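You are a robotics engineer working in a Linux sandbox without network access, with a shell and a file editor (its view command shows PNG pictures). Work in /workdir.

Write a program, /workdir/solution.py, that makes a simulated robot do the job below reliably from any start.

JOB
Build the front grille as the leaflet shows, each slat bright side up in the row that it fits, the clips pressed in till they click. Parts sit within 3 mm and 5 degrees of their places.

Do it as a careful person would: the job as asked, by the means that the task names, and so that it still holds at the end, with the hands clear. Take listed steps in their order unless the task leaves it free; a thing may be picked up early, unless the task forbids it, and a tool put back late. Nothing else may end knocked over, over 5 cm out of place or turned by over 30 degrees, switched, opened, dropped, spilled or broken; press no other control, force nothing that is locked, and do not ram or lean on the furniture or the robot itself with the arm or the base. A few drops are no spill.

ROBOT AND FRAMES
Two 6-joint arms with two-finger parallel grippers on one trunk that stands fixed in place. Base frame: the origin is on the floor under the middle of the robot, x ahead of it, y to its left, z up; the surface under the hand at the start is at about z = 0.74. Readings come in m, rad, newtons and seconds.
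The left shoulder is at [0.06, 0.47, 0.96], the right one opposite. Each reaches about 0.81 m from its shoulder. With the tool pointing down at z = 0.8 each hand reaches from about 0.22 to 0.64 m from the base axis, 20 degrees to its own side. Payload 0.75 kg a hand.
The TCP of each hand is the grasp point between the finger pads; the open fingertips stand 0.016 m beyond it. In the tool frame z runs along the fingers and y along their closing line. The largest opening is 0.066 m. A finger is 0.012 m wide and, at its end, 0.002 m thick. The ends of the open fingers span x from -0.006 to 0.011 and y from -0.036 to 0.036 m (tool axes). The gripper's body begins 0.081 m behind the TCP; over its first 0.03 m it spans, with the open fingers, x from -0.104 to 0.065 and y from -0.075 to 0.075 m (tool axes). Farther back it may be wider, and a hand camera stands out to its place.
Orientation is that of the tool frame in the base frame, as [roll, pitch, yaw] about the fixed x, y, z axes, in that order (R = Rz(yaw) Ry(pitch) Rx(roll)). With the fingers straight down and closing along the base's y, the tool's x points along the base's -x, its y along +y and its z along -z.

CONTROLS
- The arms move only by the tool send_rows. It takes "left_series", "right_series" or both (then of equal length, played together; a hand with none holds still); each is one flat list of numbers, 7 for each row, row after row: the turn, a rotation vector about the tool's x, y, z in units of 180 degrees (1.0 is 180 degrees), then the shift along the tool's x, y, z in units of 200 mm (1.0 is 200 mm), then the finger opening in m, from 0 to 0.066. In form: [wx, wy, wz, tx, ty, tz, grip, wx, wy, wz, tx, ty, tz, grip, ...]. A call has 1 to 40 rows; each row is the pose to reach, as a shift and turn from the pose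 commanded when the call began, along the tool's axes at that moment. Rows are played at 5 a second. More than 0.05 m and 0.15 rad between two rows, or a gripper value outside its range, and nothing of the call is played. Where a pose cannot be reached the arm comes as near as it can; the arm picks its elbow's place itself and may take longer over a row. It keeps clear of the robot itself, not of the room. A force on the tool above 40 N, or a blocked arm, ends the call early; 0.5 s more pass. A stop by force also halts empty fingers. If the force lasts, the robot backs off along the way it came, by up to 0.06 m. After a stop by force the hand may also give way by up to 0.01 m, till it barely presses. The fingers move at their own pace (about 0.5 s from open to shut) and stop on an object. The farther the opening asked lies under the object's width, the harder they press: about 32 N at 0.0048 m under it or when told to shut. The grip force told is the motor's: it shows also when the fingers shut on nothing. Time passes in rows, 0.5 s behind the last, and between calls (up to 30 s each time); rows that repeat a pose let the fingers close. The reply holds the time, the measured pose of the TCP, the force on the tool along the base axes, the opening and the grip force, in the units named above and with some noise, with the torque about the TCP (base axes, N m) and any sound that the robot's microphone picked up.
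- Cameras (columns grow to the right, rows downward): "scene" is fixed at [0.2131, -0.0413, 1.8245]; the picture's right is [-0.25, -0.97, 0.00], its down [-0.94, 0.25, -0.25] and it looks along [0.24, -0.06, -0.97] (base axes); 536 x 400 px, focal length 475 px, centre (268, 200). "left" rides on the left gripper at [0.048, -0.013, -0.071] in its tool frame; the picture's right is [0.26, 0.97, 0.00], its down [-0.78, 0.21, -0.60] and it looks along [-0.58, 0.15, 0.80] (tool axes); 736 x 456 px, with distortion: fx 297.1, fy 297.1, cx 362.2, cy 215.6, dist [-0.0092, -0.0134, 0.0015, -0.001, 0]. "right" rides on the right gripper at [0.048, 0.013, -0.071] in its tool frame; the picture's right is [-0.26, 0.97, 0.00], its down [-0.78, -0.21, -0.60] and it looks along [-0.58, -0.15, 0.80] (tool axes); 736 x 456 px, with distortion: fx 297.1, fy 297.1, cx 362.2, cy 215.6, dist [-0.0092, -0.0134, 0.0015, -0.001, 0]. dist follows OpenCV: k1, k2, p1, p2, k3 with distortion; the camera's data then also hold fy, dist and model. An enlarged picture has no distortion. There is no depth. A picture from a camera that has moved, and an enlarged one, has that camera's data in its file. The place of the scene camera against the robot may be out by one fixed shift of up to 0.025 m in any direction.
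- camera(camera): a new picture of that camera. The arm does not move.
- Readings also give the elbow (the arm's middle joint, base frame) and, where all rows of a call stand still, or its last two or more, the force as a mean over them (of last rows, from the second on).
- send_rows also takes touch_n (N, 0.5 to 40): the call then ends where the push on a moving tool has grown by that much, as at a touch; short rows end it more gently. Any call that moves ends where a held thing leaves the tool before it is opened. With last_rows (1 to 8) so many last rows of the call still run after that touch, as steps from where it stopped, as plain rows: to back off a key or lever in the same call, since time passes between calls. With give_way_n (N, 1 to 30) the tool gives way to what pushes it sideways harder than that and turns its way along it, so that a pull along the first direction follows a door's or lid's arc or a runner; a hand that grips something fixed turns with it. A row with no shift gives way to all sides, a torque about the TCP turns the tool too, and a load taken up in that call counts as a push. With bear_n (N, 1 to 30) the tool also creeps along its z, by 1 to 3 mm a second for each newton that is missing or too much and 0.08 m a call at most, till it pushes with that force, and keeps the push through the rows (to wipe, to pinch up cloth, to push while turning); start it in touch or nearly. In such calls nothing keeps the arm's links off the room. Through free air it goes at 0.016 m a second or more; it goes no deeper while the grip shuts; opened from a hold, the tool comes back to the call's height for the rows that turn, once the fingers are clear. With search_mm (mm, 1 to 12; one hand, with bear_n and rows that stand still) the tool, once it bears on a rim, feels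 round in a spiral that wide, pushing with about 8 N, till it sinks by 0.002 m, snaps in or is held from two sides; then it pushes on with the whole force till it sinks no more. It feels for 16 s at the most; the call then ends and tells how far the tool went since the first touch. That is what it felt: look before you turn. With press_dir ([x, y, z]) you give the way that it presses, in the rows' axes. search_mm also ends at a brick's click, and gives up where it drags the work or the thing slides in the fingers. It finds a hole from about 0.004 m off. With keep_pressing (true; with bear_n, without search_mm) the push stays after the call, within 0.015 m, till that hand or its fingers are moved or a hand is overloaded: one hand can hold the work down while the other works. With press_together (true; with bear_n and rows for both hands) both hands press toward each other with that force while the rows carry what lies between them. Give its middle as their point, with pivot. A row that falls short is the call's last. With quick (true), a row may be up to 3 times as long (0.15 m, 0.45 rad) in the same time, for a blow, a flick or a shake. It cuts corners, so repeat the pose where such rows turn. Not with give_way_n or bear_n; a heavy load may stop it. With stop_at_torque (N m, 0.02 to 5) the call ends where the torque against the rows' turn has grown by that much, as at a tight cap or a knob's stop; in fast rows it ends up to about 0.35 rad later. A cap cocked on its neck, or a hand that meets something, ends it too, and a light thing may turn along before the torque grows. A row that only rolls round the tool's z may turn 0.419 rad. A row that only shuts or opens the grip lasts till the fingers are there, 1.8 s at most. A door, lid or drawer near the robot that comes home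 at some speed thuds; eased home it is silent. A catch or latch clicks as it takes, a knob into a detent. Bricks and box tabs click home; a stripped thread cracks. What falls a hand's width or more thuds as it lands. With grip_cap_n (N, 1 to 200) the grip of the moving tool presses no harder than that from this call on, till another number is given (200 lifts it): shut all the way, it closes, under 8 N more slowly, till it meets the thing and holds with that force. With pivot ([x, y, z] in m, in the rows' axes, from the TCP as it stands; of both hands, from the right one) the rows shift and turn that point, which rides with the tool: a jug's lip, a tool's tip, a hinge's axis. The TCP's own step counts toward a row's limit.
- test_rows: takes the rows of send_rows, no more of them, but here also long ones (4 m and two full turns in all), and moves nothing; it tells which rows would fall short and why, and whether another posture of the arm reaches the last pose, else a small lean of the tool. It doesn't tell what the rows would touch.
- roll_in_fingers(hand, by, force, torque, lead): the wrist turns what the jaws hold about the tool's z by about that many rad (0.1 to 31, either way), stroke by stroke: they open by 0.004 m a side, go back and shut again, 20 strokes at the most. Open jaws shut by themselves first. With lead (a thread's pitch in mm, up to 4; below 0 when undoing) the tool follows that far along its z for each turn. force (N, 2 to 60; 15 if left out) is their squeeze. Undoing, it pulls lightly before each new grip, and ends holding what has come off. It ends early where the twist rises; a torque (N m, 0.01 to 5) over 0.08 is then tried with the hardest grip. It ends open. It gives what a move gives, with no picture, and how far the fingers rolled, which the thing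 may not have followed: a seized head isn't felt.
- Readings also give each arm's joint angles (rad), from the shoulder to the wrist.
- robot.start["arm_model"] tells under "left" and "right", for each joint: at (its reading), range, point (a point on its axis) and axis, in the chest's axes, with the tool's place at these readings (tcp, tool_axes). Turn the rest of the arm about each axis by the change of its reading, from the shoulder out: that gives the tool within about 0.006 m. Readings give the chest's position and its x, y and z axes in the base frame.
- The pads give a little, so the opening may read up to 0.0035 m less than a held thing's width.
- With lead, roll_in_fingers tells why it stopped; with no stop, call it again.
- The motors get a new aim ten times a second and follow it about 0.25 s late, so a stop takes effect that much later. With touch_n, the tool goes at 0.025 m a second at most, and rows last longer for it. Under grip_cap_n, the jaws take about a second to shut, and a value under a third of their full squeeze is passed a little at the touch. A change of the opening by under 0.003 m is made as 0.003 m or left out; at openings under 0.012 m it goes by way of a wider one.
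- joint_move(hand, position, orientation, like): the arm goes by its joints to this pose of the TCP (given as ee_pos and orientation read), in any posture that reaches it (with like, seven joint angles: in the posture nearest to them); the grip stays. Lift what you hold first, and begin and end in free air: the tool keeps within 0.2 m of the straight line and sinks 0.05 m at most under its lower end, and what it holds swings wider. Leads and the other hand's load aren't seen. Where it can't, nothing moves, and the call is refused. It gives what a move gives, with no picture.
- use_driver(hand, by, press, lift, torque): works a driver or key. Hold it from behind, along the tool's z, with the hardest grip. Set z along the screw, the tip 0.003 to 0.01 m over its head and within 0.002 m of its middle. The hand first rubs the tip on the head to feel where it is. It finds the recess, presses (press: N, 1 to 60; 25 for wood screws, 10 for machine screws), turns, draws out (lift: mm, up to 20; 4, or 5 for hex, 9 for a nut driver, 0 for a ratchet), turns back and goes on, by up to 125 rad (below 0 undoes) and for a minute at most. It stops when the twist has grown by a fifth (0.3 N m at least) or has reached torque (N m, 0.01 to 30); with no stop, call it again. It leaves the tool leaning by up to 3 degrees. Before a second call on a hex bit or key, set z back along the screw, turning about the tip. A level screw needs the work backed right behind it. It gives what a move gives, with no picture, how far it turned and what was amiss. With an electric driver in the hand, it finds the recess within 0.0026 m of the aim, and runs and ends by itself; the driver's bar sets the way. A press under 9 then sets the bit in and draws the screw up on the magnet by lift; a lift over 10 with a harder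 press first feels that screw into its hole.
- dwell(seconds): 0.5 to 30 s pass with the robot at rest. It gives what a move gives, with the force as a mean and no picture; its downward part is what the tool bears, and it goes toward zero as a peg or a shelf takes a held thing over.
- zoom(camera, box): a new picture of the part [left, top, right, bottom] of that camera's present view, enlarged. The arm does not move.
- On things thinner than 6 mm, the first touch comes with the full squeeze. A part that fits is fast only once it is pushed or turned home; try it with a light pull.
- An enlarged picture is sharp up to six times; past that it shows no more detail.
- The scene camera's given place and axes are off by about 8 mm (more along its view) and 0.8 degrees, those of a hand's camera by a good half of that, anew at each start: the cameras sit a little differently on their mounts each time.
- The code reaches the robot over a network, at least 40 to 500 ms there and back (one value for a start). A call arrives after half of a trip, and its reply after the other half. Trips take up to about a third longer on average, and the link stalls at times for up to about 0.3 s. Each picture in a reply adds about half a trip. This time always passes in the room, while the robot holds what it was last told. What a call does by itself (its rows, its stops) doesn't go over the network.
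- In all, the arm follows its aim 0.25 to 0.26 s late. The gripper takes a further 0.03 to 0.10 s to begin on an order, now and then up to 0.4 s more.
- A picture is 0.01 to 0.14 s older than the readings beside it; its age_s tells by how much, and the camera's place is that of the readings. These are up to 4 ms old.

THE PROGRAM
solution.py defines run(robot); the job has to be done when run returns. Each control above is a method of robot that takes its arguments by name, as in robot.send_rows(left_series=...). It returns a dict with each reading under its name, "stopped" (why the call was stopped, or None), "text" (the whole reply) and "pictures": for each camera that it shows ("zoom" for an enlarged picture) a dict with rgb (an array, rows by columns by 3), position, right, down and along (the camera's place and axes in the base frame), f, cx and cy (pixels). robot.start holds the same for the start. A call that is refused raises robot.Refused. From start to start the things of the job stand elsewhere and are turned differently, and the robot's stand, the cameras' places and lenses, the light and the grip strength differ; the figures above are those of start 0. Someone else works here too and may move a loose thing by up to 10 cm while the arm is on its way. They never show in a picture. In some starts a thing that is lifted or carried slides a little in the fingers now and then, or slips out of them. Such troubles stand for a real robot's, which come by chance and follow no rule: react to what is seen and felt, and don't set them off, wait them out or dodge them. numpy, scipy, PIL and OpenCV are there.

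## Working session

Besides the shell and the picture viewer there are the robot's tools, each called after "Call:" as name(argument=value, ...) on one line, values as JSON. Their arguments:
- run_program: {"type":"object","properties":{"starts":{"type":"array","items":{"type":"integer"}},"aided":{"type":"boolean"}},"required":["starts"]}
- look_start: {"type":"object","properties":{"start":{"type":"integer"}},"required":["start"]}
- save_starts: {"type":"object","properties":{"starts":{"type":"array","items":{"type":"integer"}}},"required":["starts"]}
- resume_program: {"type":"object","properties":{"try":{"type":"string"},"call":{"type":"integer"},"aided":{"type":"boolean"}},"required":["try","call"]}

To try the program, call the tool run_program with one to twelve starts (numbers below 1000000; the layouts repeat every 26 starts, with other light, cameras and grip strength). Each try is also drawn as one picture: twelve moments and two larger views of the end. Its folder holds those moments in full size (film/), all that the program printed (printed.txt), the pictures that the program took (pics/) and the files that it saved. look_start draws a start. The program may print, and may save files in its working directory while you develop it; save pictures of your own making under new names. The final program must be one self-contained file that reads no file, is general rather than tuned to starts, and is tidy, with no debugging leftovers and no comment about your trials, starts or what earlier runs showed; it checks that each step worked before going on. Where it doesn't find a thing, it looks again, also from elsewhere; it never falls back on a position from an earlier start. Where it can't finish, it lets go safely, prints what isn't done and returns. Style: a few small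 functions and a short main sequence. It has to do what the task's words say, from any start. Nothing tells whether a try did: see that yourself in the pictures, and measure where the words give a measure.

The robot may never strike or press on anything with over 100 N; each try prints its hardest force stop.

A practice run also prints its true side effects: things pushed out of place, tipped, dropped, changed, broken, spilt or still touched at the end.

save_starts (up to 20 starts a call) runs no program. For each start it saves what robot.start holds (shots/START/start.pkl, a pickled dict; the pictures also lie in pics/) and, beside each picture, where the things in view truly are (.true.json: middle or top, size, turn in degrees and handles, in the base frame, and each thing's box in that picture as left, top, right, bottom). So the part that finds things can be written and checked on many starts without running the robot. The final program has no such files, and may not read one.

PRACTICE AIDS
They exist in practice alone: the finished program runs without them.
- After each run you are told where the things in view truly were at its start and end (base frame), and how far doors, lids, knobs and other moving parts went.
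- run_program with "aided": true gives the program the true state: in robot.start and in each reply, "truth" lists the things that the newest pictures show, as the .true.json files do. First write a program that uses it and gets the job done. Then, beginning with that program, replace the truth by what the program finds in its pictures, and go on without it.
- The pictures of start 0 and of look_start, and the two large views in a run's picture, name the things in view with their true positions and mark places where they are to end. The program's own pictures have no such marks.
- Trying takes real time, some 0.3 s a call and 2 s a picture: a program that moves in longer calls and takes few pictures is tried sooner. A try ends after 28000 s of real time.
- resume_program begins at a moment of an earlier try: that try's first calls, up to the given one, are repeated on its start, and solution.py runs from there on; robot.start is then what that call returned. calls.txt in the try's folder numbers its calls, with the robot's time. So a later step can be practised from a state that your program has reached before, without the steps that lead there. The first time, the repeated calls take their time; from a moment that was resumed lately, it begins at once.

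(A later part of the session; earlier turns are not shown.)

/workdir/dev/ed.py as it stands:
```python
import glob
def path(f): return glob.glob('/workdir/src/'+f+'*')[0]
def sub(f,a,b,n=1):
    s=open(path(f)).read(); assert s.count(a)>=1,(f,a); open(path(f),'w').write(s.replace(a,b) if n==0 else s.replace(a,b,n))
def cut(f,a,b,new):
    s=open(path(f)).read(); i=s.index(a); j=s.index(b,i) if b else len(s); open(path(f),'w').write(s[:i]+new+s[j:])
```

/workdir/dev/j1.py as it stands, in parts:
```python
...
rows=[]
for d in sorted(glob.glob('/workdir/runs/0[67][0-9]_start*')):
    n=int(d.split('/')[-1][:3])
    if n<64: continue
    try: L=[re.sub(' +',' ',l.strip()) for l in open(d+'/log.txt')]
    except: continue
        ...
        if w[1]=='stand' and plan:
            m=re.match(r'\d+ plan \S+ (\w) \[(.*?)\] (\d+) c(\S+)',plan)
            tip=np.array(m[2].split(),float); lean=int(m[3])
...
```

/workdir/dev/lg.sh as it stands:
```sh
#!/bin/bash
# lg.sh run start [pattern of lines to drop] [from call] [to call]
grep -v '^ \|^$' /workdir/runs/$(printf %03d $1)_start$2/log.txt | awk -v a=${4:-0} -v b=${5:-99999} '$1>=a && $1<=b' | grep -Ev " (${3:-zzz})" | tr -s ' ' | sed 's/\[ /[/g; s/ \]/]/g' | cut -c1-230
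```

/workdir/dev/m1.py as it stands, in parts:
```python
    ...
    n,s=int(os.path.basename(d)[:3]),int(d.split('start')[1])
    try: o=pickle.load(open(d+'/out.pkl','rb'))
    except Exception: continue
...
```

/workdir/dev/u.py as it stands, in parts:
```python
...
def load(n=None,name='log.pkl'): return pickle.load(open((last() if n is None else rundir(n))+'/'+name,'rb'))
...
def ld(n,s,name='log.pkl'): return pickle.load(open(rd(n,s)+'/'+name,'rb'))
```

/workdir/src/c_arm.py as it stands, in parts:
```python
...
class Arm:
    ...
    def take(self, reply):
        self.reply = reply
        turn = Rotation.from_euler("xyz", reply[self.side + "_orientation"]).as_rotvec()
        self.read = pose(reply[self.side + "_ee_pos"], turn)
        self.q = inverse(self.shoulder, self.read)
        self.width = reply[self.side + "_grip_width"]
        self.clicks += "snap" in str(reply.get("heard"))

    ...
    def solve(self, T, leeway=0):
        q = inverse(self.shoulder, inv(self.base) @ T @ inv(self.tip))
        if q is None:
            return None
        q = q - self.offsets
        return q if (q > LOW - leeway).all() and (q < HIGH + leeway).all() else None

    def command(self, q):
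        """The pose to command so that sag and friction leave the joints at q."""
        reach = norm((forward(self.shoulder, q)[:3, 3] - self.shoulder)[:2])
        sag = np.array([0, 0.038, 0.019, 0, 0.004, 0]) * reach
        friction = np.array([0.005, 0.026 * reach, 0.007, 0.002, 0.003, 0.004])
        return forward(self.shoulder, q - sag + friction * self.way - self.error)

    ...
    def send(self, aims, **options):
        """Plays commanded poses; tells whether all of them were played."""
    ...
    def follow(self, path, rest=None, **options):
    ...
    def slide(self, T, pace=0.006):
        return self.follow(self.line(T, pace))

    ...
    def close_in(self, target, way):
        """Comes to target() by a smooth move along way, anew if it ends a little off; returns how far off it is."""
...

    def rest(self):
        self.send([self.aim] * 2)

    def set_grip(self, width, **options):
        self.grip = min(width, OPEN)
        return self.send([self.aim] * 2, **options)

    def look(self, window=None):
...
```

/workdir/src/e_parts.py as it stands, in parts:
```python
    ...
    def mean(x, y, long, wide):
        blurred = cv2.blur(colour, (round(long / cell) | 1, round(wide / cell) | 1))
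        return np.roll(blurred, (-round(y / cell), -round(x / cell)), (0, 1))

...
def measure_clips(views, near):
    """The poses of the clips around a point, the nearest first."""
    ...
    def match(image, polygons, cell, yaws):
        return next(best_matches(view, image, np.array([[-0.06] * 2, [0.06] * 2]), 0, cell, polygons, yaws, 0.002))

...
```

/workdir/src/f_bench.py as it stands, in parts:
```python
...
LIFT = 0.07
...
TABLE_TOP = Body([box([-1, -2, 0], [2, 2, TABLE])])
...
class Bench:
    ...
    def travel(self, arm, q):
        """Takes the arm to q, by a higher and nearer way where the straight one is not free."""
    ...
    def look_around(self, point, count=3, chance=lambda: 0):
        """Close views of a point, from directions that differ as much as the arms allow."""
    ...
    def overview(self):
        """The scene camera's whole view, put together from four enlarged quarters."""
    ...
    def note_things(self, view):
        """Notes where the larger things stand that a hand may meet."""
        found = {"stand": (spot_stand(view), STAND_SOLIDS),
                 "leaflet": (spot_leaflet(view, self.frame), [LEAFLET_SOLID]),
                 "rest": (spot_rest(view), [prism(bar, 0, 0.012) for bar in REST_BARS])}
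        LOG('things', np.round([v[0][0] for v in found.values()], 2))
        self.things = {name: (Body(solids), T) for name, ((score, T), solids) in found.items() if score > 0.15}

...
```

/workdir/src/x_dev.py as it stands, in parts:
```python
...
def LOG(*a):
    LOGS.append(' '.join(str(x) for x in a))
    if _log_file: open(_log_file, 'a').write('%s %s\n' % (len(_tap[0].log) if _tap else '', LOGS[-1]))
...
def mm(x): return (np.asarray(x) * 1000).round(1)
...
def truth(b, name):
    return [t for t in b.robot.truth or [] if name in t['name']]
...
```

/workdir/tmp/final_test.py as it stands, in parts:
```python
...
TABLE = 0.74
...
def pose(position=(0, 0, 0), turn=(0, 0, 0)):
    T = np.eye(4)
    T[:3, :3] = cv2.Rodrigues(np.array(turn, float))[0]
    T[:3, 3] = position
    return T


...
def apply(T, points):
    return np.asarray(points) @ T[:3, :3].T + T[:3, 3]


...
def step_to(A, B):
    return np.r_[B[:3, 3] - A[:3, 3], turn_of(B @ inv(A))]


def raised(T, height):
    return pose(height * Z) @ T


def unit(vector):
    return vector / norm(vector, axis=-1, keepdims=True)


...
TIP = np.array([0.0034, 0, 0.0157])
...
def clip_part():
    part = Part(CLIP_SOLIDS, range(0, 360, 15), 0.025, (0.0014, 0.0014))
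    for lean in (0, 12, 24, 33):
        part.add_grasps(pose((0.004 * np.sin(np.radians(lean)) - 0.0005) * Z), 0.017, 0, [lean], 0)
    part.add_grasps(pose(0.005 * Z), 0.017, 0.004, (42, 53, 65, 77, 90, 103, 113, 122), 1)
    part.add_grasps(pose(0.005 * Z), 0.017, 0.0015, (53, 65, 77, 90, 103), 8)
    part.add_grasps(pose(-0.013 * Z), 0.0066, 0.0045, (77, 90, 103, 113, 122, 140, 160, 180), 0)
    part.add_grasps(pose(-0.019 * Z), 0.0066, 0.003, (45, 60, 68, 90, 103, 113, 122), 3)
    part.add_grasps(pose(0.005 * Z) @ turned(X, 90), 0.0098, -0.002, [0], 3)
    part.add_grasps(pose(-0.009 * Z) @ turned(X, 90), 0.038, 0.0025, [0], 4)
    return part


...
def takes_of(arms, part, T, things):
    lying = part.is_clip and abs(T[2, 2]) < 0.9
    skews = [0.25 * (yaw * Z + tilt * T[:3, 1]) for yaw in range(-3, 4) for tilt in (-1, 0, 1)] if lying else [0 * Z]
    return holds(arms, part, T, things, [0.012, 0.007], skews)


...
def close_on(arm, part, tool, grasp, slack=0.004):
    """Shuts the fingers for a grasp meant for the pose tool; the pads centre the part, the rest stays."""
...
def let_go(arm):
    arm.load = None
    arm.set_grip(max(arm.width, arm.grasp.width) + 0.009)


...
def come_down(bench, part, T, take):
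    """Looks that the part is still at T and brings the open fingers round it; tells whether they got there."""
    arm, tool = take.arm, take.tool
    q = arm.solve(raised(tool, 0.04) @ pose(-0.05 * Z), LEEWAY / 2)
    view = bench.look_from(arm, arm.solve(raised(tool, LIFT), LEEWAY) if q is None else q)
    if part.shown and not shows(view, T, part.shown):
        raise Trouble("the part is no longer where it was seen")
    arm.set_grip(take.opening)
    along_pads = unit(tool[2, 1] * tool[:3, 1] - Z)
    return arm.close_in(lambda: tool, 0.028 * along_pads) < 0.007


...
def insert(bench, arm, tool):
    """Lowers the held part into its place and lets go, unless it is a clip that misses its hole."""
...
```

```bash
cd /workdir/dev && cat > j2.py <<'E'
from lib import *
import re
rows=[]
for d in sorted(glob.glob('/workdir/runs/0[67][0-9]_start*')):
    n=int(d.split('/')[-1][:3])
    if n<64: continue
    try: L=[re.sub(' +',' ',l.strip()) for l in open(d+'/log.txt')]; log=pickle.load(open(d+'/out.pkl','rb'))['log']
    except: continue
    plan=closed=None
    for l in L:
        w=l.split()
        if len(w)<2: continue
        if w[1]=='=====': plan=None
        if w[1]=='plan' and plan is None: plan=l
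        if w[1]=='miss': miss=l
        if w[1]=='closed': closed=l
        if w[1]=='stand' and plan:
            m=re.match(r'\d+ plan \S+ (\w) \[(.*?)\] (\d+) c(\S+)',plan); lean=int(m[3])
            side={'l':'left','r':'right'}[m[1]]; c0=int(miss.split()[0]); c1=int(closed.split()[0])
            P=np.array([log[c-1][2][side+'_ee_pos'] for c in range(c0,c1+1)])
            R=Rotation.from_euler('xyz',log[c1-1][2][side+'_orientation']).as_matrix()
            sh=np.array(re.search(r'\[(.*?)\]',closed)[1].split(),float)[:3]
            mi=np.array(re.search(r'\[(.*?)\]',miss)[1].split(),float)
            reach=norm((P[0]-[0.06,0.47 if side=='left' else -0.47,0])[:2])
            rows.append((reach,lean,float(w[2])>0.4,(-R@sh)[2],-mi[2],*(1000*(P[1:3,2]-P[0,2])),float(closed.split()[3]),P[0,2]))
A=np.array(rows,float); np.set_printoptions(suppress=True,linewidth=150,precision=2)
S=A[(A[:,1]<=33)]
print('reach lean jam dz_closed dz_miss sag1 sag2 width z')
print(S[np.argsort(S[:,3])][:45])
for lo,hi in ((0,.5),(.5,.55),(.55,.6),(.6,.63),(.63,.66),(.66,.8)):
    for nm,B in (('stand',S),('lying',A[A[:,1]>33])):
        k=(B[:,0]>lo)&(B[:,0]<=hi)
        if k.any(): print(nm,lo,hi,k.sum(),B[k,2].sum(),B[k,3:7].mean(0),B[k,3:7].std(0))
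E
python3 j2.py
```

```text
reach lean jam dz_closed dz_miss sag1 sag2 width z
[[ 0.67 24.    0.   -5.21  1.1  -6.1  -6.3  16.5   0.81]
 [ 0.68 33.    0.   -5.16 -0.9  -4.2  -4.2  16.6   0.79]
 [ 0.66 24.    1.   -4.7  -0.2  -4.2  -4.4  16.6   0.79]
 [ 0.66 24.    1.   -4.67 -1.   -3.2  -3.6  16.6   0.79]
 [ 0.66 24.    1.   -4.56 -0.3  -4.1  -4.3  16.6   0.79]
 [ 0.68 33.    0.   -4.33 -0.5  -3.8  -3.8  16.1   0.79]
 [ 0.69 33.    1.   -4.2  -0.2  -3.7  -3.9  16.8   0.79]
 [ 0.64 24.    0.   -3.73 -0.3  -3.6  -3.4  16.6   0.8 ]
 [ 0.66 24.    1.   -3.61 -0.6  -3.   -3.   16.5   0.79]
 [ 0.66 24.    1.   -3.43 -0.1  -3.3  -3.3  16.5   0.79]
 [ 0.63 24.    0.   -3.43  1.3  -4.5  -4.6  16.3   0.79]
 [ 0.7  33.    1.   -3.41  0.2  -3.6  -3.6  16.5   0.79]
 [ 0.68 33.    1.   -3.31  0.4  -3.8  -3.7  17.    0.79]
 [ 0.68 33.    0.   -3.3  -1.   -2.5  -2.4  16.4   0.79]
 [ 0.7  32.    1.   -3.12  0.5  -3.8  -3.7  16.5   0.79]
 [ 0.68 33.    0.   -3.11  0.1  -3.1  -3.2  16.3   0.79]
 [ 0.65 24.    0.   -3.09 -0.1  -3.9  -3.   16.6   0.79]
 [ 0.6  11.    0.   -3.05  0.9  -4.   -4.   16.6   0.8 ]
 [ 0.67 33.    0.   -2.94 -0.7  -2.3  -2.3  16.5   0.79]
 [ 0.64 24.    0.   -2.84  1.4  -3.9  -4.3  16.3   0.8 ]
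 [ 0.68 33.    0.   -2.8   0.5  -3.3  -3.2  16.4   0.8 ]
 [ 0.61 11.    0.   -2.77  0.   -2.9  -2.9  16.5   0.79]
 [ 0.66 33.    0.   -2.77 -1.   -1.7  -1.8  16.1   0.79]
 [ 0.59 11.    0.   -2.7   0.9  -3.6  -3.6  16.4   0.79]
 [ 0.66 24.    1.   -2.68  0.5  -3.1  -3.1  16.6   0.8 ]
 [ 0.6  11.    0.   -2.68 -0.   -2.6  -2.6  16.4   0.79]
 [ 0.59 11.    0.   -2.66  0.6  -3.3  -3.3  16.3   0.79]
 [ 0.67 33.    0.   -2.63  0.7  -3.3  -3.3  16.3   0.79]
 [ 0.66 24.    1.   -2.61 -0.1  -2.8  -2.5  16.6   0.8 ]
 [ 0.64 24.    0.   -2.46  1.1  -3.6  -3.6  16.5   0.79]
 [ 0.68 33.    0.   -2.46  0.7  -3.1  -3.1  16.3   0.79]
 [ 0.68 33.    0.   -2.46 -1.6  -0.8  -0.8  16.3   0.79]
 [ 0.57  0.    0.   -2.45 -0.3  -2.1  -2.1  16.6   0.79]
 [ 0.64 24.    0.   -2.43  0.9  -3.4  -3.4  16.3   0.79]
 [ 0.6  11.    0.   -2.42  1.4  -3.7  -3.7  16.3   0.79]
 [ 0.65 24.    0.   -2.35  0.8  -2.9  -3.2  16.6   0.8 ]
 [ 0.67 33.    0.   -2.34  0.6  -2.9  -2.9  16.2   0.79]
 [ 0.6  11.    0.   -2.3   1.   -3.3  -3.3  16.4   0.79]
 [ 0.65 24.    0.   -2.3  -0.7  -1.7  -1.5  16.5   0.8 ]
 [ 0.66 24.    1.   -2.29  1.5  -3.7  -3.8  16.5   0.8 ]
 [ 0.57  0.    0.   -2.25 -0.7  -1.6  -1.5  16.6   0.79]
 [ 0.62 11.    0.   -2.22  0.3  -2.4  -2.5  16.3   0.79]
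 [ 0.62 11.    0.   -2.2  -0.1  -2.2  -2.1  16.5   0.79]
 [ 0.66 33.    0.   -2.2   0.7  -3.5  -2.9  16.4   0.79]
 [ 0.64 24.    0.   -2.19 -0.6  -1.7  -1.7  16.5   0.8 ]]
stand 0 0.5 10 0.0 [-0.29  0.31 -0.6  -0.6 ] [0.81 0.47 0.57 0.58]
lying 0 0.5 12 0.0 [-0.49  0.33 -0.75 -0.79] [0.78 0.75 0.54 0.68]
lying 0.5 0.55 5 0.0 [ 1.03  1.36 -0.36 -0.34] [0.58 0.46 0.53 0.57]
stand 0.55 0.6 29 0.0 [-0.9   0.5  -1.45 -1.43] [1.25 0.59 1.26 1.27]
lying 0.55 0.6 32 0.0 [-0.38  0.25 -0.61 -0.64] [0.74 0.86 0.99 0.99]
stand 0.6 0.63 22 0.0 [-1.06  0.71 -1.82 -1.77] [1.23 0.72 1.44 1.49]
lying 0.6 0.63 45 0.0 [ 0.18  0.24 -0.1  -0.05] [0.82 0.75 0.69 0.69]
stand 0.63 0.66 39 5.0 [-1.35  0.51 -1.9  -1.88] [1.47 0.89 1.35 1.37]
lying 0.63 0.66 44 0.0 [0.73 0.48 0.17 0.2 ] [0.82 0.6  0.8  0.89]
stand 0.66 0.8 59 10.0 [-1.57  0.36 -1.92 -1.92] [1.66 0.89 1.53 1.56]
lying 0.66 0.8 26 0.0 [ 0.6  -0.35  0.7   0.91] [0.85 0.82 0.64 0.92]
```

```bash
cd /workdir/dev && python3 - <<'E'
from lib import *
np.set_printoptions(suppress=True,linewidth=170,precision=4)
log=ld(77,1106,'out.pkl')['log']
for lo,hi in ((620,632),(786,794),(856,863)):
  for c in range(lo,hi):
    e=log[c-1]; r=e[2]
    if 'right_ee_pos' in r:
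        s=np.array(e[1].get('right_series',[0]*7)).reshape(-1,7)
        print(c,e[0],len(s),(s[-1,3:6]*200).round(1),round(s[-1,6],3),r['t'],np.array(r['right_ee_pos']),r['right_wrist_force'],np.array(r['right_joint angles'])[[0,1,3,4,5,6]],r['right_grip_width'])
  print()
E
```

```text
620 send_rows 6 [-28.6   5.3 -46.5] 0.029 1385.0 [ 0.6481 -0.1651  0.8261] [3.6, 1.5, -3.8] [0.478 0.993 0.805 0.002 0.897 0.031] 0.0286
621 send_rows 8 [18.7 -3.9 21.5] 0.029 1387.3 [ 0.6476 -0.1644  0.8231] [-1.7, -1.2, 2.8] [0.48  1.    0.801 0.002 0.899 0.035] 0.0286
622 send_rows 8 [1.4 0.7 1.1] 0.029 1389.6 [ 0.6457 -0.1647  0.8207] [-5.9, -3.0, 2.1] [0.48  0.997 0.813 0.003 0.892 0.031] 0.0286
623 send_rows 8 [-0.6  0.1 -0.2] 0.029 1391.9 [ 0.6468 -0.1636  0.8229] [-0.9, 0.5, 2.4] [ 0.483  0.998  0.806 -0.007  0.894  0.045] 0.0286
624 send_rows 7 [12.4 -0.3 25.7] 0.029 1394.0 [ 0.6468 -0.1629  0.7948] [0.6, 0.6, 1.5] [ 0.483  1.04   0.819 -0.003  0.84   0.038] 0.0286
625 send_rows 2 [-0. -0. -0.] 0.0 1396.4 [ 0.6458 -0.1644  0.7907] [2.4, 1.5, 0.9] [ 0.482  1.047  0.819 -0.002  0.843  0.035] 0.0172
626 send_rows 2 [ 0. -0.  0.] 0.0 1397.5 [ 0.6451 -0.1649  0.7905] [-11.5, -6.8, 2.4] [ 0.482  1.047  0.815 -0.003  0.852  0.035] 0.0166
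627 send_rows 10 [-47.3  -3.4 -87.7] 0.0 1400.2 [ 0.6466 -0.166   0.8632] [1.7, -0.2, -5.2] [ 0.48   0.958  0.744 -0.007  1.007  0.03 ] 0.0166
629 send_rows 15 [49.7 -1.  84.6] 0.0 1404.2 [ 0.6474 -0.1665  0.7945] [0.1, 0.7, 1.8] [0.476 1.042 0.817 0.005 0.848 0.028] 0.0166
630 send_rows 2 [ 0.  0. -0.] 0.026 1405.3 [ 0.6457 -0.1675  0.7908] [-13.1, -5.5, 1.7] [0.475 1.045 0.815 0.005 0.855 0.026] 0.0265
631 send_rows 10 [-46.1   1.1 -86.6] 0.026 1408.0 [ 0.6478 -0.1668  0.8675] [3.4, 1.7, -3.7] [0.475 0.948 0.754 0.002 0.998 0.03 ] 0.0265

786 send_rows 8 [17.6 -1.8 20.8] 0.029 1787.1 [ 0.6501 -0.1659  0.8257] [0.3, -0.1, 1.4] [0.475 0.998 0.796 0.005 0.895 0.028] 0.029
787 send_rows 8 [3.8 0.2 2.8] 0.029 1789.4 [ 0.6469 -0.1675  0.8185] [-8.2, -4.3, 1.0] [0.476 1.002 0.81  0.    0.895 0.03 ] 0.029
788 send_rows 8 [-1.2  0.2 -1.1] 0.029 1791.7 [ 0.6475 -0.1673  0.8202] [-6.8, -4.1, 2.2] [0.475 1.005 0.799 0.002 0.906 0.026] 0.029
789 send_rows 7 [11.5 -0.2 25.1] 0.029 1793.8 [ 0.648  -0.167   0.7948] [-1.7, -2.3, 3.2] [0.475 1.04  0.817 0.002 0.845 0.026] 0.029
790 send_rows 2 [ 0.  0. -0.] 0.0 1796.2 [ 0.6474 -0.1668  0.7906] [1.7, 1.1, 2.3] [0.475 1.047 0.817 0.005 0.843 0.026] 0.017
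791 send_rows 2 [-0.  0.  0.] 0.0 1797.3 [ 0.6461 -0.1677  0.7904] [-10.9, -5.7, 1.4] [0.475 1.047 0.813 0.005 0.855 0.026] 0.0166
792 send_rows 10 [-47.7  -0.3 -87.6] 0.0 1800.0 [ 0.6483 -0.1677  0.8651] [1.1, 1.0, -6.2] [ 0.475  0.96   0.733 -0.002  1.014  0.03 ] 0.0166

856 send_rows 8 [21.7  2.1 18. ] 0.029 1951.8 [ 0.6497 -0.1672  0.8244] [-3.1, -1.2, 1.8] [0.469 0.899 1.051 0.035 0.597 0.   ] 0.0286
857 send_rows 8 [0.1 0.3 0.1] 0.029 1954.1 [ 0.6491 -0.1672  0.8233] [-5.2, -3.1, 1.5] [0.471 0.899 1.054 0.017 0.595 0.009] 0.0286
858 send_rows 8 [-0.5  0.  -0.3] 0.029 1956.5 [ 0.6499 -0.1668  0.8246] [0.7, -0.3, 2.2] [ 0.469  0.899  1.051  0.035  0.593 -0.005] 0.0286
859 send_rows 7 [16.7 -0.6 23.4] 0.029 1958.6 [ 0.6495 -0.168   0.7964] [-1.5, -1.0, 1.4] [ 0.469  0.948  1.052  0.028  0.553 -0.003] 0.0286
860 send_rows 2 [0. 0. 0.] 0.0 1960.5 [ 0.6503 -0.1674  0.7966] [1.5, 0.5, 3.1] [ 0.469  0.948  1.054  0.024  0.543 -0.003] 0.017
861 send_rows 2 [-0.  0. -0.] 0.0 1961.6 [ 0.6504 -0.1674  0.7966] [-3.1, -1.9, 3.5] [ 0.468  0.948  1.054  0.031  0.543 -0.003] 0.0164
862 send_rows 10 [-58.2   6.  -77.9] 0.0 1964.3 [ 0.6484 -0.1673  0.8679] [1.3, 0.3, -4.4] [0.471 0.831 1.028 0.017 0.684 0.017] 0.0164
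```

```bash
cd /workdir && cat dev/mkres.py; cat src/x_res.py; cat src/x_dev.py; ls runs/077_start1106; sed -n '612,621p' runs/077_start1106/calls.txt | cut -c1-150
```

```text
# mkres.py run start exp : builds solution.py for resume_program
import sys,base64,zlib,subprocess
from lib import *
n,s,exp=int(sys.argv[1]),int(sys.argv[2]),sys.argv[3]
o=ld(n,s,'out.pkl'); st={k:o[k] for k in('cal','frame','scene')}
if 'given' in o: st['given']=o['given']; st['shape']=o['shape']
else:
    p=pickle.load(open(f'/workdir/shots/{s}/start.pkl','rb')); st['shape']=p['pictures']['scene']['rgb'].shape
    f=Fake(s); f.start=p; st['given']={x:Arm(f,x).given_mount for x in('left','right')}
blob=base64.b64encode(zlib.compress(pickle.dumps(st))).decode()
src=''.join(open(f).read() for f in sorted(glob.glob('/workdir/src/[a-w]_*.py')))+open('/workdir/src/x_dev.py').read()
src+=f'\nimport base64,zlib\nST=pickle.loads(zlib.decompress(base64.b64decode("{blob}")))\n'+open('/workdir/src/x_res.py').read()+open(f'/workdir/src/x_{exp}.py').read()
compile(src,'s','exec'); open('/workdir/solution.py','w').write(src)
def restore(robot):
    r = robot.send_rows(left_series=[0, 0, 0, 0, 0, 0, min(0.066, robot.start['left_grip_width'])]) if 'left_ee_pos' in robot.start else robot.dwell(seconds=0.5)
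    st = dict(r); st['pictures'] = {'scene': dict(rgb=np.zeros(ST['shape']))}
    for side in ('left', 'right'):
        T = pose(r[side + '_ee_pos'], Rotation.from_euler('xyz', r[side + '_orientation']).as_rotvec()) @ ST['given'][side]
        st['pictures'][side] = dict(position=T[:3, 3], right=T[:3, 0], down=T[:3, 1], along=T[:3, 2])
    robot.start = st
    b = Bench.__new__(Bench); b.robot, b.things, b.frame, b.scene_pose = robot, {}, ST['frame'], ST['scene']
    b.grille = [prism(FRAME_OUTLINE, 0, FRAME_HEIGHT)]; b.scene = b.earlier = b.stray = b.stand_home = None; b.holes, b.earlier_clicks = list(HOLES), 0
    b.arms = [Arm(robot, s) for s in ('left', 'right')]
    for a in b.arms:
        a.__dict__.update(ST['cal'][a.side]); a.jump(a.q)
    SAVE(b)
    return b
def run(robot):
    robot = Tap(robot)
    try: go(restore(robot))
    except Trouble as t: print('NOT DONE', t)
    except Exception:
        import traceback; t = traceback.format_exc(); LOG(t); print(t[-250:])
    finally:
        OUT['log'] = robot.log; pickle.dump(OUT, open('out.pkl', 'wb'))
import pickle
np.set_printoptions(precision=4, suppress=True, linewidth=200)
class Tap:
    def __init__(s, robot): s.robot, s.start, s.log = robot, robot.start, []; s.Refused = robot.Refused; s.truth = robot.start.get('truth'); _tap[:] = [s]; globals()['_log_file'] = 'log.txt'
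    def __getattr__(s, name):
        def call(**kw):
            r = getattr(s.robot, name)(**kw)
            s.log.append((name, kw, {k: v for k, v in r.items() if k != 'pictures'})); s.pictures = r.get('pictures')
            if r.get('stopped'): LOG('STOP', name, r['stopped'])
            if r.get('truth'): s.truth = r['truth']
            return r
        return call
def tool(p, yaw=0, lean=0, leandir=0):
    a = np.radians(leandir)
    return pose(p, np.radians(lean) * np.array([np.sin(a), -np.cos(a), 0])) @ turned(Z, yaw) @ DOWN
def park(arm):
    s = np.sign(arm.shoulder[1]); return np.array([s * 1.07, -0.1, 1.6, 0, 1.5, 0])
def slim(v):
    d = dict(v.__dict__); d.pop('rgb'); d.pop('light'); d.pop('warmth'); return d
LOGS = []
def LOG(*a):
    LOGS.append(' '.join(str(x) for x in a))
    if _log_file: open(_log_file, 'a').write('%s %s\n' % (len(_tap[0].log) if _tap else '', LOGS[-1]))
_log_file = None; _tap = []
def mm(x): return (np.asarray(x) * 1000).round(1)
OUT = {}
def SAVE(b): OUT['cal'] = {a.side: dict(base=a.base, offsets=a.offsets, mount=a.mount, tip=a.tip) for a in b.arms}; OUT['frame'] = b.frame; OUT['scene'] = b.scene_pose; OUT['given'] = {a.side: a.given_mount for a in b.arms}; OUT['shape'] = b.robot.start['pictures']['scene']['rgb'].shape
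def truth(b, name):
    return [t for t in b.robot.truth or [] if name in t['name']]
def PEEK(arm):
    arm.look(); n = 'clip' if arm.load.body.radius < 0.05 else 'surround' if len(arm.load.twins) == 1 else 'grille slat'
    OUT.setdefault('peeks', []).append((len(arm.robot.log), arm.side, arm.tool(), arm.held, n, arm.robot.truth))
def NAME(b, work):
    if hasattr(work, 'keywords'): return 'slat %d' % (work.keywords['row'] + 1)
    return {'fit_surround': 'the surround', 'return_stand': 'the stand'}.get(work.__name__, 'clip %d' % (5 - len(b.holes)))
calls.txt
film
film.png
log.txt
out.pkl
pics
printed.txt
solution.py
612 1369.3 s send_rows
613 1369.5 s camera
614 1370.9 s send_rows
615 1374.0 s send_rows
616 1376.3 s send_rows
617 1378.7 s send_rows
618 1381.0 s send_rows
619 1383.1 s send_rows
620 1385.0 s send_rows
621 1387.3 s send_rows
```

```bash
cd /workdir && cat > src/x_creep.py <<'E'
def go(b):
    arm = b.arms[1]; part = clip_part(); T = pose([0.6581, -0.1826, TABLE + 0.0365])
    take = min(takes_of([arm], part, T, [(TABLE_TOP, pose(0.03 * Z))]), key=lambda h: h.cost)
    LOG('take', mm(apply(take.grasp.pose, TIP)), take.tool[:3, 2])
    rng = np.random.default_rng(0)
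    for trial in range(18):
        tool = pose([rng.uniform(-0.01, 0.004), rng.uniform(-0.01, 0.01), 0.02]) @ take.tool
        arm.set_grip(0.029); arm.slide(raised(tool, 0.05))
        arm.close_in(lambda: tool, 0.028 * unit(tool[2, 1] * tool[:3, 1] - Z))
        mode = trial % 3; P = [step_to(tool, arm.tool())[:3]]
        if mode == 1: arm.way = 0 * arm.way
        if mode == 2: arm.way = -0.5 * arm.way
        arm.grip = 0.017
        for k in range(2):
            arm.send([arm.command(arm.goal)] * 6); P.append(step_to(tool, arm.tool())[:3])
        LOG('creep', mode, mm(P[0]), mm(P[1] - P[0]), mm(P[2] - P[1]))
E
cd dev && python3 mkres.py 77 1106 creep
```

```text
(no output)
```

Call:
resume_program(try="077_start1106", call=613)

```text
start 1106: the program ran to its end; ended at 1371 s after 1 calls; force stops 0; side effects: none; picture: runs/078_start1106/film.png
truly, at the start (base frame, m): grille frame middle [0.401, -0.049, 0.755], turned -85.0 degrees; shortest grille slat middle [0.461, 0.257, 0.76], turned 1.0 degrees; short grille slat middle [0.484, 0.445, 0.748], turned -19.0 degrees; medium grille slat middle [0.476, 0.215, 0.76], turned -176.0 degrees; long grille slat middle [0.46, 0.297, 0.76], turned 1.0 degrees; longest grille slat middle [0.536, 0.328, 0.76], turned 179.0 degrees; grille surround middle [0.381, -0.495, 0.747], turned 74.0 degrees; push clip middle [0.592, 0.118, 0.747], turned 68.0 degrees; push clip middle [0.583, -0.041, 0.752], turned -175.0 degrees; push clip middle [0.638, -0.118, 0.752], turned 93.0 degrees; push clip middle [0.646, -0.165, 0.766], turned -66.0 degrees; slat rest middle [0.46, 0.297, 0.746], turned 1.0 degrees; clip stand middle [0.612, -0.09, 0.757], turned -66.0 degrees
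truly, at the end (base frame, m): grille frame middle [0.402, -0.052, 0.755], turned -85.0 degrees; shortest grille slat middle [0.348, -0.056, 0.756], turned -85.0 degrees; short grille slat middle [0.375, -0.054, 0.756], turned -85.0 degrees; medium grille slat middle [0.402, -0.051, 0.756], turned -85.0 degrees; long grille slat middle [0.429, -0.049, 0.756], turned 95.0 degrees; longest grille slat middle [0.456, -0.047, 0.756], turned 95.0 degrees; grille surround middle [0.402, -0.052, 0.772], turned -85.0 degrees; push clip middle [0.594, 0.118, 0.747], turned 23.0 degrees; push clip middle [0.576, -0.049, 0.752], turned 171.0 degrees; push clip middle [0.685, -0.081, 0.747], turned 66.0 degrees; push clip middle [0.652, -0.166, 0.766], turned -72.0 degrees; clip stand middle [0.61, -0.096, 0.757], turned -60.0 degrees; leaflet middle [0.813, 0.038, 0.873], turned -94.0 degrees
s = [Arm(robot, s) for s in ('left', 'right')]
              ~~~^^^^^^^^^^
  File "solution.py", line 375, in __init__
    eye = robot.start["pictures"]["scene"]["position"]
          ~~~~~~~~~~~~~~~~~~~~~~~~~~~~~~~~^^^^^^^^^^^^
KeyError: 'position'
```

```bash
cd /workdir && sed -i "s/dict(rgb=np.zeros(ST\['shape'\]))/dict(rgb=np.zeros(ST['shape']), position=ST['scene'][:3, 3])/" src/x_res.py && cd dev && python3 mkres.py 77 1106 creep
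```

```text
(no output)
```

Call:
resume_program(try="077_start1106", call=613)

```text
start 1106: the program ran to its end; ended at 1840 s after 225 calls; force stops 0; side effects: none; picture: runs/079_start1106/film.png
truly, at the start (base frame, m): grille frame middle [0.401, -0.049, 0.755], turned -85.0 degrees; shortest grille slat middle [0.461, 0.257, 0.76], turned 1.0 degrees; short grille slat middle [0.484, 0.445, 0.748], turned -19.0 degrees; medium grille slat middle [0.476, 0.215, 0.76], turned -176.0 degrees; long grille slat middle [0.46, 0.297, 0.76], turned 1.0 degrees; longest grille slat middle [0.536, 0.328, 0.76], turned 179.0 degrees; grille surround middle [0.381, -0.495, 0.747], turned 74.0 degrees; push clip middle [0.592, 0.118, 0.747], turned 68.0 degrees; push clip middle [0.583, -0.041, 0.752], turned -175.0 degrees; push clip middle [0.638, -0.118, 0.752], turned 93.0 degrees; push clip middle [0.646, -0.165, 0.766], turned -66.0 degrees; slat rest middle [0.46, 0.297, 0.746], turned 1.0 degrees; clip stand middle [0.612, -0.09, 0.757], turned -66.0 degrees
truly, at the end (base frame, m): grille frame middle [0.402, -0.052, 0.755], turned -85.0 degrees; shortest grille slat middle [0.348, -0.056, 0.756], turned -85.0 degrees; short grille slat middle [0.375, -0.054, 0.756], turned -85.0 degrees; medium grille slat middle [0.402, -0.051, 0.756], turned -85.0 degrees; long grille slat middle [0.429, -0.049, 0.756], turned 95.0 degrees; longest grille slat middle [0.456, -0.047, 0.756], turned 95.0 degrees; grille surround middle [0.402, -0.052, 0.772], turned -85.0 degrees; push clip middle [0.594, 0.118, 0.747], turned 23.0 degrees; push clip middle [0.576, -0.049, 0.752], turned 171.0 degrees; push clip middle [0.685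, -0.081, 0.747], turned 66.0 degrees; push clip middle [0.652, -0.166, 0.766], turned -72.0 degrees; clip stand middle [0.61, -0.096, 0.757], turned -60.0 degrees; leaflet middle [0.813, 0.038, 0.873], turned -94.0 degrees
```

```bash
cd /workdir && dev/lg.sh 79 1106 'settle' | grep -v miss | sort -k3,3 -s
```

```text
17 creep 0 [-0.6 0.6 -0.1] [-0.3 -0.2 -0.7] [-0.1 -0.2 -0.4]
54 creep 0 [-1.3 2.1 1.] [-0.5 -0.4 -2.1] [-0.1 -0.1 -0.4]
101 creep 0 [-0.6 -0.5 -0.2] [-0. -0.1 -0.6] [-0.2 -0.1 -0.5]
138 creep 0 [0.3 0.4 1.2] [-0.8 -0.2 -1.2] [-0.3 -0.1 -0.5]
170 creep 0 [-0.1 0. 0.4] [-0.9 0.8 -1.4] [-0.1 -0.1 -0.4]
207 creep 0 [-0.8 1.6 1.3] [-1.2 0.5 -2.7] [0.1 -0.2 -0.3]
31 creep 1 [0.1 1.1 0.1] [-0.5 -0.8 -1.1] [0.2 0. 0.4]
68 creep 1 [0.6 -0.6 0.6] [-0.2 -0.6 -0.5] [-0. 0. 0.2]
115 creep 1 [-0.8 1.4 -1.7] [-0.3 0.2 -0.1] [0.2 -0.1 0.4]
147 creep 1 [0.2 0.7 1.3] [-1.1 -1. -2.] [0.2 0.1 0.5]
184 creep 1 [1. -0.6 0.7] [-1.7 0.4 -0.1] [0.3 0.1 0.4]
216 creep 1 [-0.1 -1.2 -0.3] [-0.1 -0.5 -0.2] [0.2 0.3 0.5]
40 creep 2 [0.6 0.3 0.5] [0.9 0.5 1.3] [0.1 -0.1 0.4]
87 creep 2 [-0.4 0.3 -0.3] [0.2 -0.4 0.2] [0.2 0. 0.5]
129 creep 2 [0.6 -1. 1.2] [0.3 0.8 0.7] [0.1 0.1 0.4]
156 creep 2 [-0.2 1.4 1.] [1.3 0.6 1.6] [0.1 -0.1 0.4]
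198 creep 2 [-0.9 -1.2 -0.5] [-0.2 0.3 1.] [0.3 0.3 0.7]
225 creep 2 [0.3 -1.6 0.8] [0.3 0.3 1.3] [0.2 0.3 0.8]
3 take [0. 0. 1.7] [0.4717 0.2723 -0.8387]
```

```bash
cd /workdir && cat > src/x_creep.py <<'E'
def go(b):
    arm = b.arms[1]; part = clip_part(); b.scene = b.overview(); b.note_things(b.scene)
    place = np.array([0.6581, -0.1826, TABLE + 0.015])
    def st():
        arm.look(); return [(t['centre'], t['tilt']) for t in truth(b, 'stand')]
    for trial, up in enumerate([2, 0, 3, 1, 2, -1, 0, 2, 3, 1, -1, 2, 0, 1]):
        if trial == 0 or jam:
            T = measure_clips(b.look_around(place), place)[0]; place[:2] = T[:2, 3]
        takes = [h for h in takes_of([arm], part, T, []) if abs(np.degrees(np.arccos(-h.grasp.pose[2, 2])) - 24) < 1]
        take = min(takes, key=lambda h: h.cost); take = take._replace(tool=raised(take.tool, up / 1000))
        come_down(b, part, T, take); close_on(arm, part, take.tool, take.grasp, 0.03)
        dz = (arm.tool() - take.tool)[2, 3]; before = st()
        arm.slide(raised(take.tool, 0.018), 0.008); after = st()
        jam = not after or not before or after[0][0][2] - before[0][0][2] > 0.0015
        LOG('RES', up, mm(dz), round(up + 1000 * dz, 1), jam, before, after)
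        arm.slide(take.tool, 0.005); let_go(arm); arm.slide(raised(take.tool, LIFT), 0.008)
E
cd dev && python3 mkres.py 77 1106 creep
```

```text
(no output)
```

Call:
resume_program(try="077_start1106", call=613, aided=true)

```text
start 1106: the program ran to its end; ended at 1683 s after 180 calls; force stops 0; side effects: none; picture: runs/080_start1106/film.png
truly, at the start (base frame, m): grille frame middle [0.401, -0.049, 0.755], turned -85.0 degrees; shortest grille slat middle [0.461, 0.257, 0.76], turned 1.0 degrees; short grille slat middle [0.484, 0.445, 0.748], turned -19.0 degrees; medium grille slat middle [0.476, 0.215, 0.76], turned -176.0 degrees; long grille slat middle [0.46, 0.297, 0.76], turned 1.0 degrees; longest grille slat middle [0.536, 0.328, 0.76], turned 179.0 degrees; grille surround middle [0.381, -0.495, 0.747], turned 74.0 degrees; push clip middle [0.592, 0.118, 0.747], turned 68.0 degrees; push clip middle [0.583, -0.041, 0.752], turned -175.0 degrees; push clip middle [0.638, -0.118, 0.752], turned 93.0 degrees; push clip middle [0.646, -0.165, 0.766], turned -66.0 degrees; slat rest middle [0.46, 0.297, 0.746], turned 1.0 degrees; clip stand middle [0.612, -0.09, 0.757], turned -66.0 degrees
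truly, at the end (base frame, m): grille frame middle [0.402, -0.052, 0.755], turned -85.0 degrees; shortest grille slat middle [0.348, -0.056, 0.756], turned -85.0 degrees; short grille slat middle [0.375, -0.054, 0.756], turned -85.0 degrees; medium grille slat middle [0.402, -0.051, 0.756], turned -85.0 degrees; long grille slat middle [0.429, -0.049, 0.756], turned 95.0 degrees; longest grille slat middle [0.456, -0.047, 0.756], turned 95.0 degrees; grille surround middle [0.402, -0.052, 0.772], turned -85.0 degrees; push clip middle [0.594, 0.118, 0.747], turned 23.0 degrees; push clip middle [0.581, -0.051, 0.752], turned -174.0 degrees; push clip middle [0.685, -0.081, 0.747], turned 66.0 degrees; push clip middle [0.672, -0.158, 0.766], turned -96.0 degrees; clip stand middle [0.621, -0.093, 0.757], turned -53.0 degrees; leaflet middle [0.813, 0.038, 0.873], turned -94.0 degrees
NOT DONE the part is no longer where it was seen
```

```bash
cd /workdir && dev/lg.sh 80 1106 'settle|miss|grip|around' | cut -c1-170
```

```text
9 things [0.85 0.31 0.71]
18 clip 1.0 0.88 [658.2 -182.7 36.5] [0. 0. 1.]
29 closed right 16.4 17.0 [-0. 0.4 -0.2 0.8 0.8 1.4]
32 RES 2 -0.2 1.8 False [([0.61, -0.096, 0.757], 0)] [([0.611, -0.096, 0.757], 0)]
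51 closed right 16.6 17.0 [-2.4 0.8 -3.2 2.3 -3.1 3.9]
54 RES 0 -3.9 -3.9 True [([0.611, -0.096, 0.757], 0)] [([0.612, -0.097, 0.775], 3)]
66 clip 1.0 0.88 [660.9 -184.3 36.5] [0. 0. 1.]
87 closed right 16.4 17.0 [-3.8 0.4 -2.6 -2.4 -4.4 2.1]
90 RES 3 -3.9 -0.9 False [([0.613, -0.097, 0.757], 0)] [([0.614, -0.097, 0.757], 0)]
109 closed right 16.4 17.0 [-2.4 -0.2 -1.9 -1.3 -3.3 0.3]
112 RES 1 -2.7 -1.7 False [([0.614, -0.097, 0.757], 0)] [([0.615, -0.096, 0.757], 0)]
126 closed right 16.4 17.0 [-2.7 -0.3 -2.5 1.4 -10.1 0.4]
129 RES 2 -3.3 -1.3 False [([0.614, -0.097, 0.757], 0)] [([0.615, -0.096, 0.757], 0)]
148 closed right 16.4 17.0 [-0.1 -0.3 -0.4 2.5 1.1 0.5]
151 RES -1 -0.4 -1.4 False [([0.616, -0.096, 0.757], 0)] [([0.616, -0.096, 0.757], 0)]
170 closed right 16.0 17.0 [-5.1 -0.7 -4.1 0.1 -11.2 2.]
172 STOP send_rows stopped in row 2 (right hand): the held thing left the tool; the commanded pose is now the measured one
173 RES 0 -5.8 -5.8 False [([0.616, -0.095, 0.757], 0)] [([0.621, -0.093, 0.757], 0)]
```

```bash
cd /workdir && cat > src/x_creep.py <<'E'
def go(b):
    arm = b.arms[1]; part = clip_part(); b.scene = b.overview(); b.note_things(b.scene)
    place = np.array([0.6581, -0.1826, TABLE + 0.015])
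    def st():
        arm.look(); return [(t['centre'], t['tilt']) for t in truth(b, 'stand')]
    T = measure_clips(b.look_around(place), place)[0]
    def best(): return min([h for h in takes_of([arm], part, T, []) if abs(np.degrees(np.arccos(-h.grasp.pose[2, 2])) - 24) < 1], key=lambda h: h.cost)
    take = best(); rng = np.random.default_rng(0); b.travel(arm, arm.solve(raised(take.tool, LIFT)))
    for trial in range(12):
        tool = pose([rng.uniform(-0.004, 0.001), rng.uniform(-0.004, 0.004), 0.014]) @ take.tool
        arm.set_grip(0.029); arm.slide(raised(tool, 0.05))
        arm.close_in(lambda: tool, 0.028 * unit(tool[2, 1] * tool[:3, 1] - Z))
        mode = trial % 2; P = [step_to(tool, arm.tool())[:3]]
        if mode == 1: arm.way = 0 * arm.way
        arm.grip = 0.017
        for k in range(2):
            arm.send([arm.command(arm.goal)] * 6); P.append(step_to(tool, arm.tool())[:3])
        LOG('creep', mode, mm(P[0]), mm(P[1] - P[0]), mm(P[2] - P[1]))
    for trial, up in enumerate([1] * 9):
        if trial % 3 == 2:
            T = measure_clips(b.look_around(place), place)[0]; place[:2] = T[:2, 3]
        take = best(); take = take._replace(tool=raised(take.tool, up / 1000))
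        come_down(b, part, T, take); arm.way = 0 * arm.way; arm.follow([]); close_on(arm, part, take.tool, take.grasp, 0.03)
        dz = (arm.tool() - take.tool)[2, 3]; before = st()
        arm.slide(raised(take.tool, 0.018), 0.008); after = st()
        jam = not after or not before or after[0][0][2] - before[0][0][2] > 0.0015
        LOG('RES', up, mm(dz), round(up + 1000 * dz, 1), jam, before, after)
        arm.slide(raised(take.tool, 0.003), 0.005); let_go(arm); arm.slide(raised(take.tool, LIFT), 0.008)
E
cd dev && python3 mkres.py 77 1106 creep
```

```text
(no output)
```

Call:
resume_program(try="077_start1106", call=613, aided=true)

```text
start 1106: the program ran to its end; ended at 2175 s after 426 calls; force stops 0; side effects: none; picture: runs/081_start1106/film.png
truly, at the start (base frame, m): grille frame middle [0.401, -0.049, 0.755], turned -85.0 degrees; shortest grille slat middle [0.461, 0.257, 0.76], turned 1.0 degrees; short grille slat middle [0.484, 0.445, 0.748], turned -19.0 degrees; medium grille slat middle [0.476, 0.215, 0.76], turned -176.0 degrees; long grille slat middle [0.46, 0.297, 0.76], turned 1.0 degrees; longest grille slat middle [0.536, 0.328, 0.76], turned 179.0 degrees; grille surround middle [0.381, -0.495, 0.747], turned 74.0 degrees; push clip middle [0.592, 0.118, 0.747], turned 68.0 degrees; push clip middle [0.583, -0.041, 0.752], turned -175.0 degrees; push clip middle [0.638, -0.118, 0.752], turned 93.0 degrees; push clip middle [0.646, -0.165, 0.766], turned -66.0 degrees; slat rest middle [0.46, 0.297, 0.746], turned 1.0 degrees; clip stand middle [0.612, -0.09, 0.757], turned -66.0 degrees
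truly, at the end (base frame, m): grille frame middle [0.402, -0.052, 0.755], turned -85.0 degrees; shortest grille slat middle [0.348, -0.056, 0.756], turned -85.0 degrees; short grille slat middle [0.375, -0.054, 0.756], turned -85.0 degrees; medium grille slat middle [0.402, -0.051, 0.756], turned -85.0 degrees; long grille slat middle [0.429, -0.049, 0.756], turned 95.0 degrees; longest grille slat middle [0.456, -0.047, 0.756], turned 95.0 degrees; grille surround middle [0.402, -0.052, 0.772], turned -85.0 degrees; push clip middle [0.594, 0.118, 0.747], turned 23.0 degrees; push clip middle [0.578, -0.049, 0.752], turned 173.0 degrees; push clip middle [0.685, -0.081, 0.747], turned 66.0 degrees; push clip middle [0.659, -0.163, 0.766], turned -73.0 degrees; clip stand middle [0.615, -0.094, 0.757], turned -57.0 degrees; leaflet middle [0.813, 0.038, 0.873], turned -94.0 degrees
```

```bash
cd /workdir && dev/lg.sh 81 1106 'settle|miss|grip|around' | cut -c1-170
```

```text
9 things [0.85 0.31 0.71]
18 clip 1.0 0.87 [658.3 -182.6 36.5] [0. 0. 1.]
28 creep 0 [0.1 -0.9 0.4] [-0.3 -0.2 -0.5] [-0.1 0.2 -0.3]
42 creep 1 [-1.6 0.8 -0.9] [-0.4 -0.4 -1.] [0.1 0. 0.3]
51 creep 0 [0.4 0.2 1.5] [-0.1 -0.3 -0.8] [-0.3 0.1 -0.6]
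70 creep 1 [-0.4 0.3 0.4] [0.6 0. 1.9] [0.1 0. 0.1]
84 creep 0 [-0.2 0.4 0.9] [0. -1.8 -2.9] [0.3 0.4 -0.1]
103 creep 1 [0.4 -0.7 -1.] [0.2 0.3 -1.4] [-0.1 -0. 0.2]
112 creep 0 [-0.2 -1. 0.1] [0.8 0.3 -0.5] [-0.2 0. -0.5]
126 creep 1 [-0.2 -1. -0.2] [0.5 -0.6 3.3] [0.1 0.1 0.1]
140 creep 0 [-0.2 1.4 1.4] [-1.9 -1.6 -3.9] [0.1 0. -0.2]
154 creep 1 [0.7 -1.4 1.] [-1.1 0.3 -0.5] [0.3 0.2 0.3]
168 creep 0 [0.1 -0.8 0.1] [-1.1 -0.7 -3.] [0.1 0. -0.1]
192 creep 1 [-1.4 0.6 -1.8] [0.5 0.6 0.6] [0.3 0. 0.5]
214 closed right 16.2 17.0 [2.2 0.8 1.8 0.2 0.8 4.2]
217 RES 1 2.6 3.6 False [([0.61, -0.096, 0.757], 0)] [([0.611, -0.096, 0.757], 0)]
237 closed right 16.4 17.0 [-0.3 0.7 -0.1 1.6 -3.1 2.2]
240 RES 1 -0.2 0.8 False [([0.611, -0.096, 0.757], 0)] [([0.611, -0.096, 0.757], 0)]
252 clip 1.0 0.87 [658.5 -183.6 36.5] [0. 0. 1.]
269 closed right 16.4 17.0 [2.2 -0.7 1.6 -0.3 -3.2 -4.]
272 RES 1 2.4 3.4 False [([0.611, -0.096, 0.757], 0)] [([0.611, -0.096, 0.757], 0)]
292 closed right 16.4 17.0 [1.6 -2. 1.6 6.1 2.3 -2.1]
295 RES 1 2.1 3.1 False [([0.61, -0.095, 0.757], 0)] [([0.611, -0.095, 0.757], 0)]
310 closed right 16.4 17.0 [-1.1 -1.6 -0.1 4.8 -5.9 2.2]
313 RES 1 -0.5 0.5 False [([0.612, -0.095, 0.757], 0)] [([0.612, -0.095, 0.757], 0)]
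325 clip 1.0 0.91 [661.7 -181.1 36.5] [0. 0. 1.]
342 closed right 16.4 17.0 [0.7 -0. 0.7 0.3 3.8 0.8]
345 RES 1 0.9 1.9 False [([0.612, -0.095, 0.757], 0)] [([0.613, -0.095, 0.757], 0)]
365 closed right 16.2 17.0 [3.9 -0.5 2.6 1. 10.9 -0.8]
368 RES 1 3.9 4.9 False [([0.614, -0.094, 0.757], 0)] [([0.613, -0.095, 0.757], 0)]
388 closed right 16.4 17.0 [-0.4 -0.1 1.5 1.3 0.9 -2.]
391 RES 1 1.2 2.2 False [([0.613, -0.095, 0.757], 0)] [([0.613, -0.095, 0.757], 0)]
403 clip 1.0 0.89 [662.9 -180.6 36.5] [0. 0. 1.]
420 closed right 16.4 17.0 [0.7 -0.2 1.1 2. -1. -0.9]
423 RES 1 1.3 2.3 False [([0.614, -0.095, 0.757], 0)] [([0.614, -0.095, 0.757], 0)]
```

```bash
cd /workdir && python3 - <<'E'
import sys; sys.path.insert(0,'dev')
from ed import sub
sub('g','(0.004 * np.sin(np.radians(lean)) - 0.0005)','(0.007 * np.sin(np.radians(lean)) - 0.0005)')
sub('c','''    def rest(self):
''','''    def relax(self):
        """Takes back some of the push against the joints' friction, lest they creep on."""
        self.way = self.way / 2
        self.follow([])

    def rest(self):
''')
sub('h','''    return arm.close_in(lambda: tool, 0.028 * along_pads) < 0.007
''','''    miss = arm.close_in(lambda: tool, 0.028 * along_pads)
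    if part.is_clip and T[2, 2] > 0.9:  # any lower, and the fingers would pinch its post too
        arm.relax()
    return miss < 0.007
''')
s=open('src/x_creep.py').read()
a=s.index('    for trial in range(12)'); b=s.index('    for trial, up')
s=s[:a]+s[b:]
s=s.replace('[1] * 9','[0] * 12').replace('arm.way = 0 * arm.way; arm.follow([]); ','')
open('src/x_creep.py','w').write(s)
E
cd dev && python3 mkres.py 77 1106 creep
```

```text
(no output)
```

Call:
resume_program(try="077_start1106", call=613, aided=true)

```text
start 1106: the program ran to its end; ended at 2002 s after 356 calls; force stops 0; side effects: none; picture: runs/082_start1106/film.png
truly, at the start (base frame, m): grille frame middle [0.401, -0.049, 0.755], turned -85.0 degrees; shortest grille slat middle [0.461, 0.257, 0.76], turned 1.0 degrees; short grille slat middle [0.484, 0.445, 0.748], turned -19.0 degrees; medium grille slat middle [0.476, 0.215, 0.76], turned -176.0 degrees; long grille slat middle [0.46, 0.297, 0.76], turned 1.0 degrees; longest grille slat middle [0.536, 0.328, 0.76], turned 179.0 degrees; grille surround middle [0.381, -0.495, 0.747], turned 74.0 degrees; push clip middle [0.592, 0.118, 0.747], turned 68.0 degrees; push clip middle [0.583, -0.041, 0.752], turned -175.0 degrees; push clip middle [0.638, -0.118, 0.752], turned 93.0 degrees; push clip middle [0.646, -0.165, 0.766], turned -66.0 degrees; slat rest middle [0.46, 0.297, 0.746], turned 1.0 degrees; clip stand middle [0.612, -0.09, 0.757], turned -66.0 degrees
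truly, at the end (base frame, m): grille frame middle [0.402, -0.052, 0.755], turned -85.0 degrees; shortest grille slat middle [0.348, -0.056, 0.756], turned -85.0 degrees; short grille slat middle [0.375, -0.054, 0.756], turned -85.0 degrees; medium grille slat middle [0.402, -0.051, 0.756], turned -85.0 degrees; long grille slat middle [0.429, -0.049, 0.756], turned 95.0 degrees; longest grille slat middle [0.456, -0.047, 0.756], turned 95.0 degrees; grille surround middle [0.402, -0.052, 0.772], turned -85.0 degrees; push clip middle [0.594, 0.118, 0.747], turned 23.0 degrees; push clip middle [0.584, -0.05, 0.752], turned 167.0 degrees; push clip middle [0.685, -0.081, 0.747], turned 66.0 degrees; push clip middle [0.667, -0.163, 0.766], turned -84.0 degrees; clip stand middle [0.622, -0.095, 0.757], turned -57.0 degrees; leaflet middle [0.813, 0.038, 0.873], turned -94.0 degrees
```

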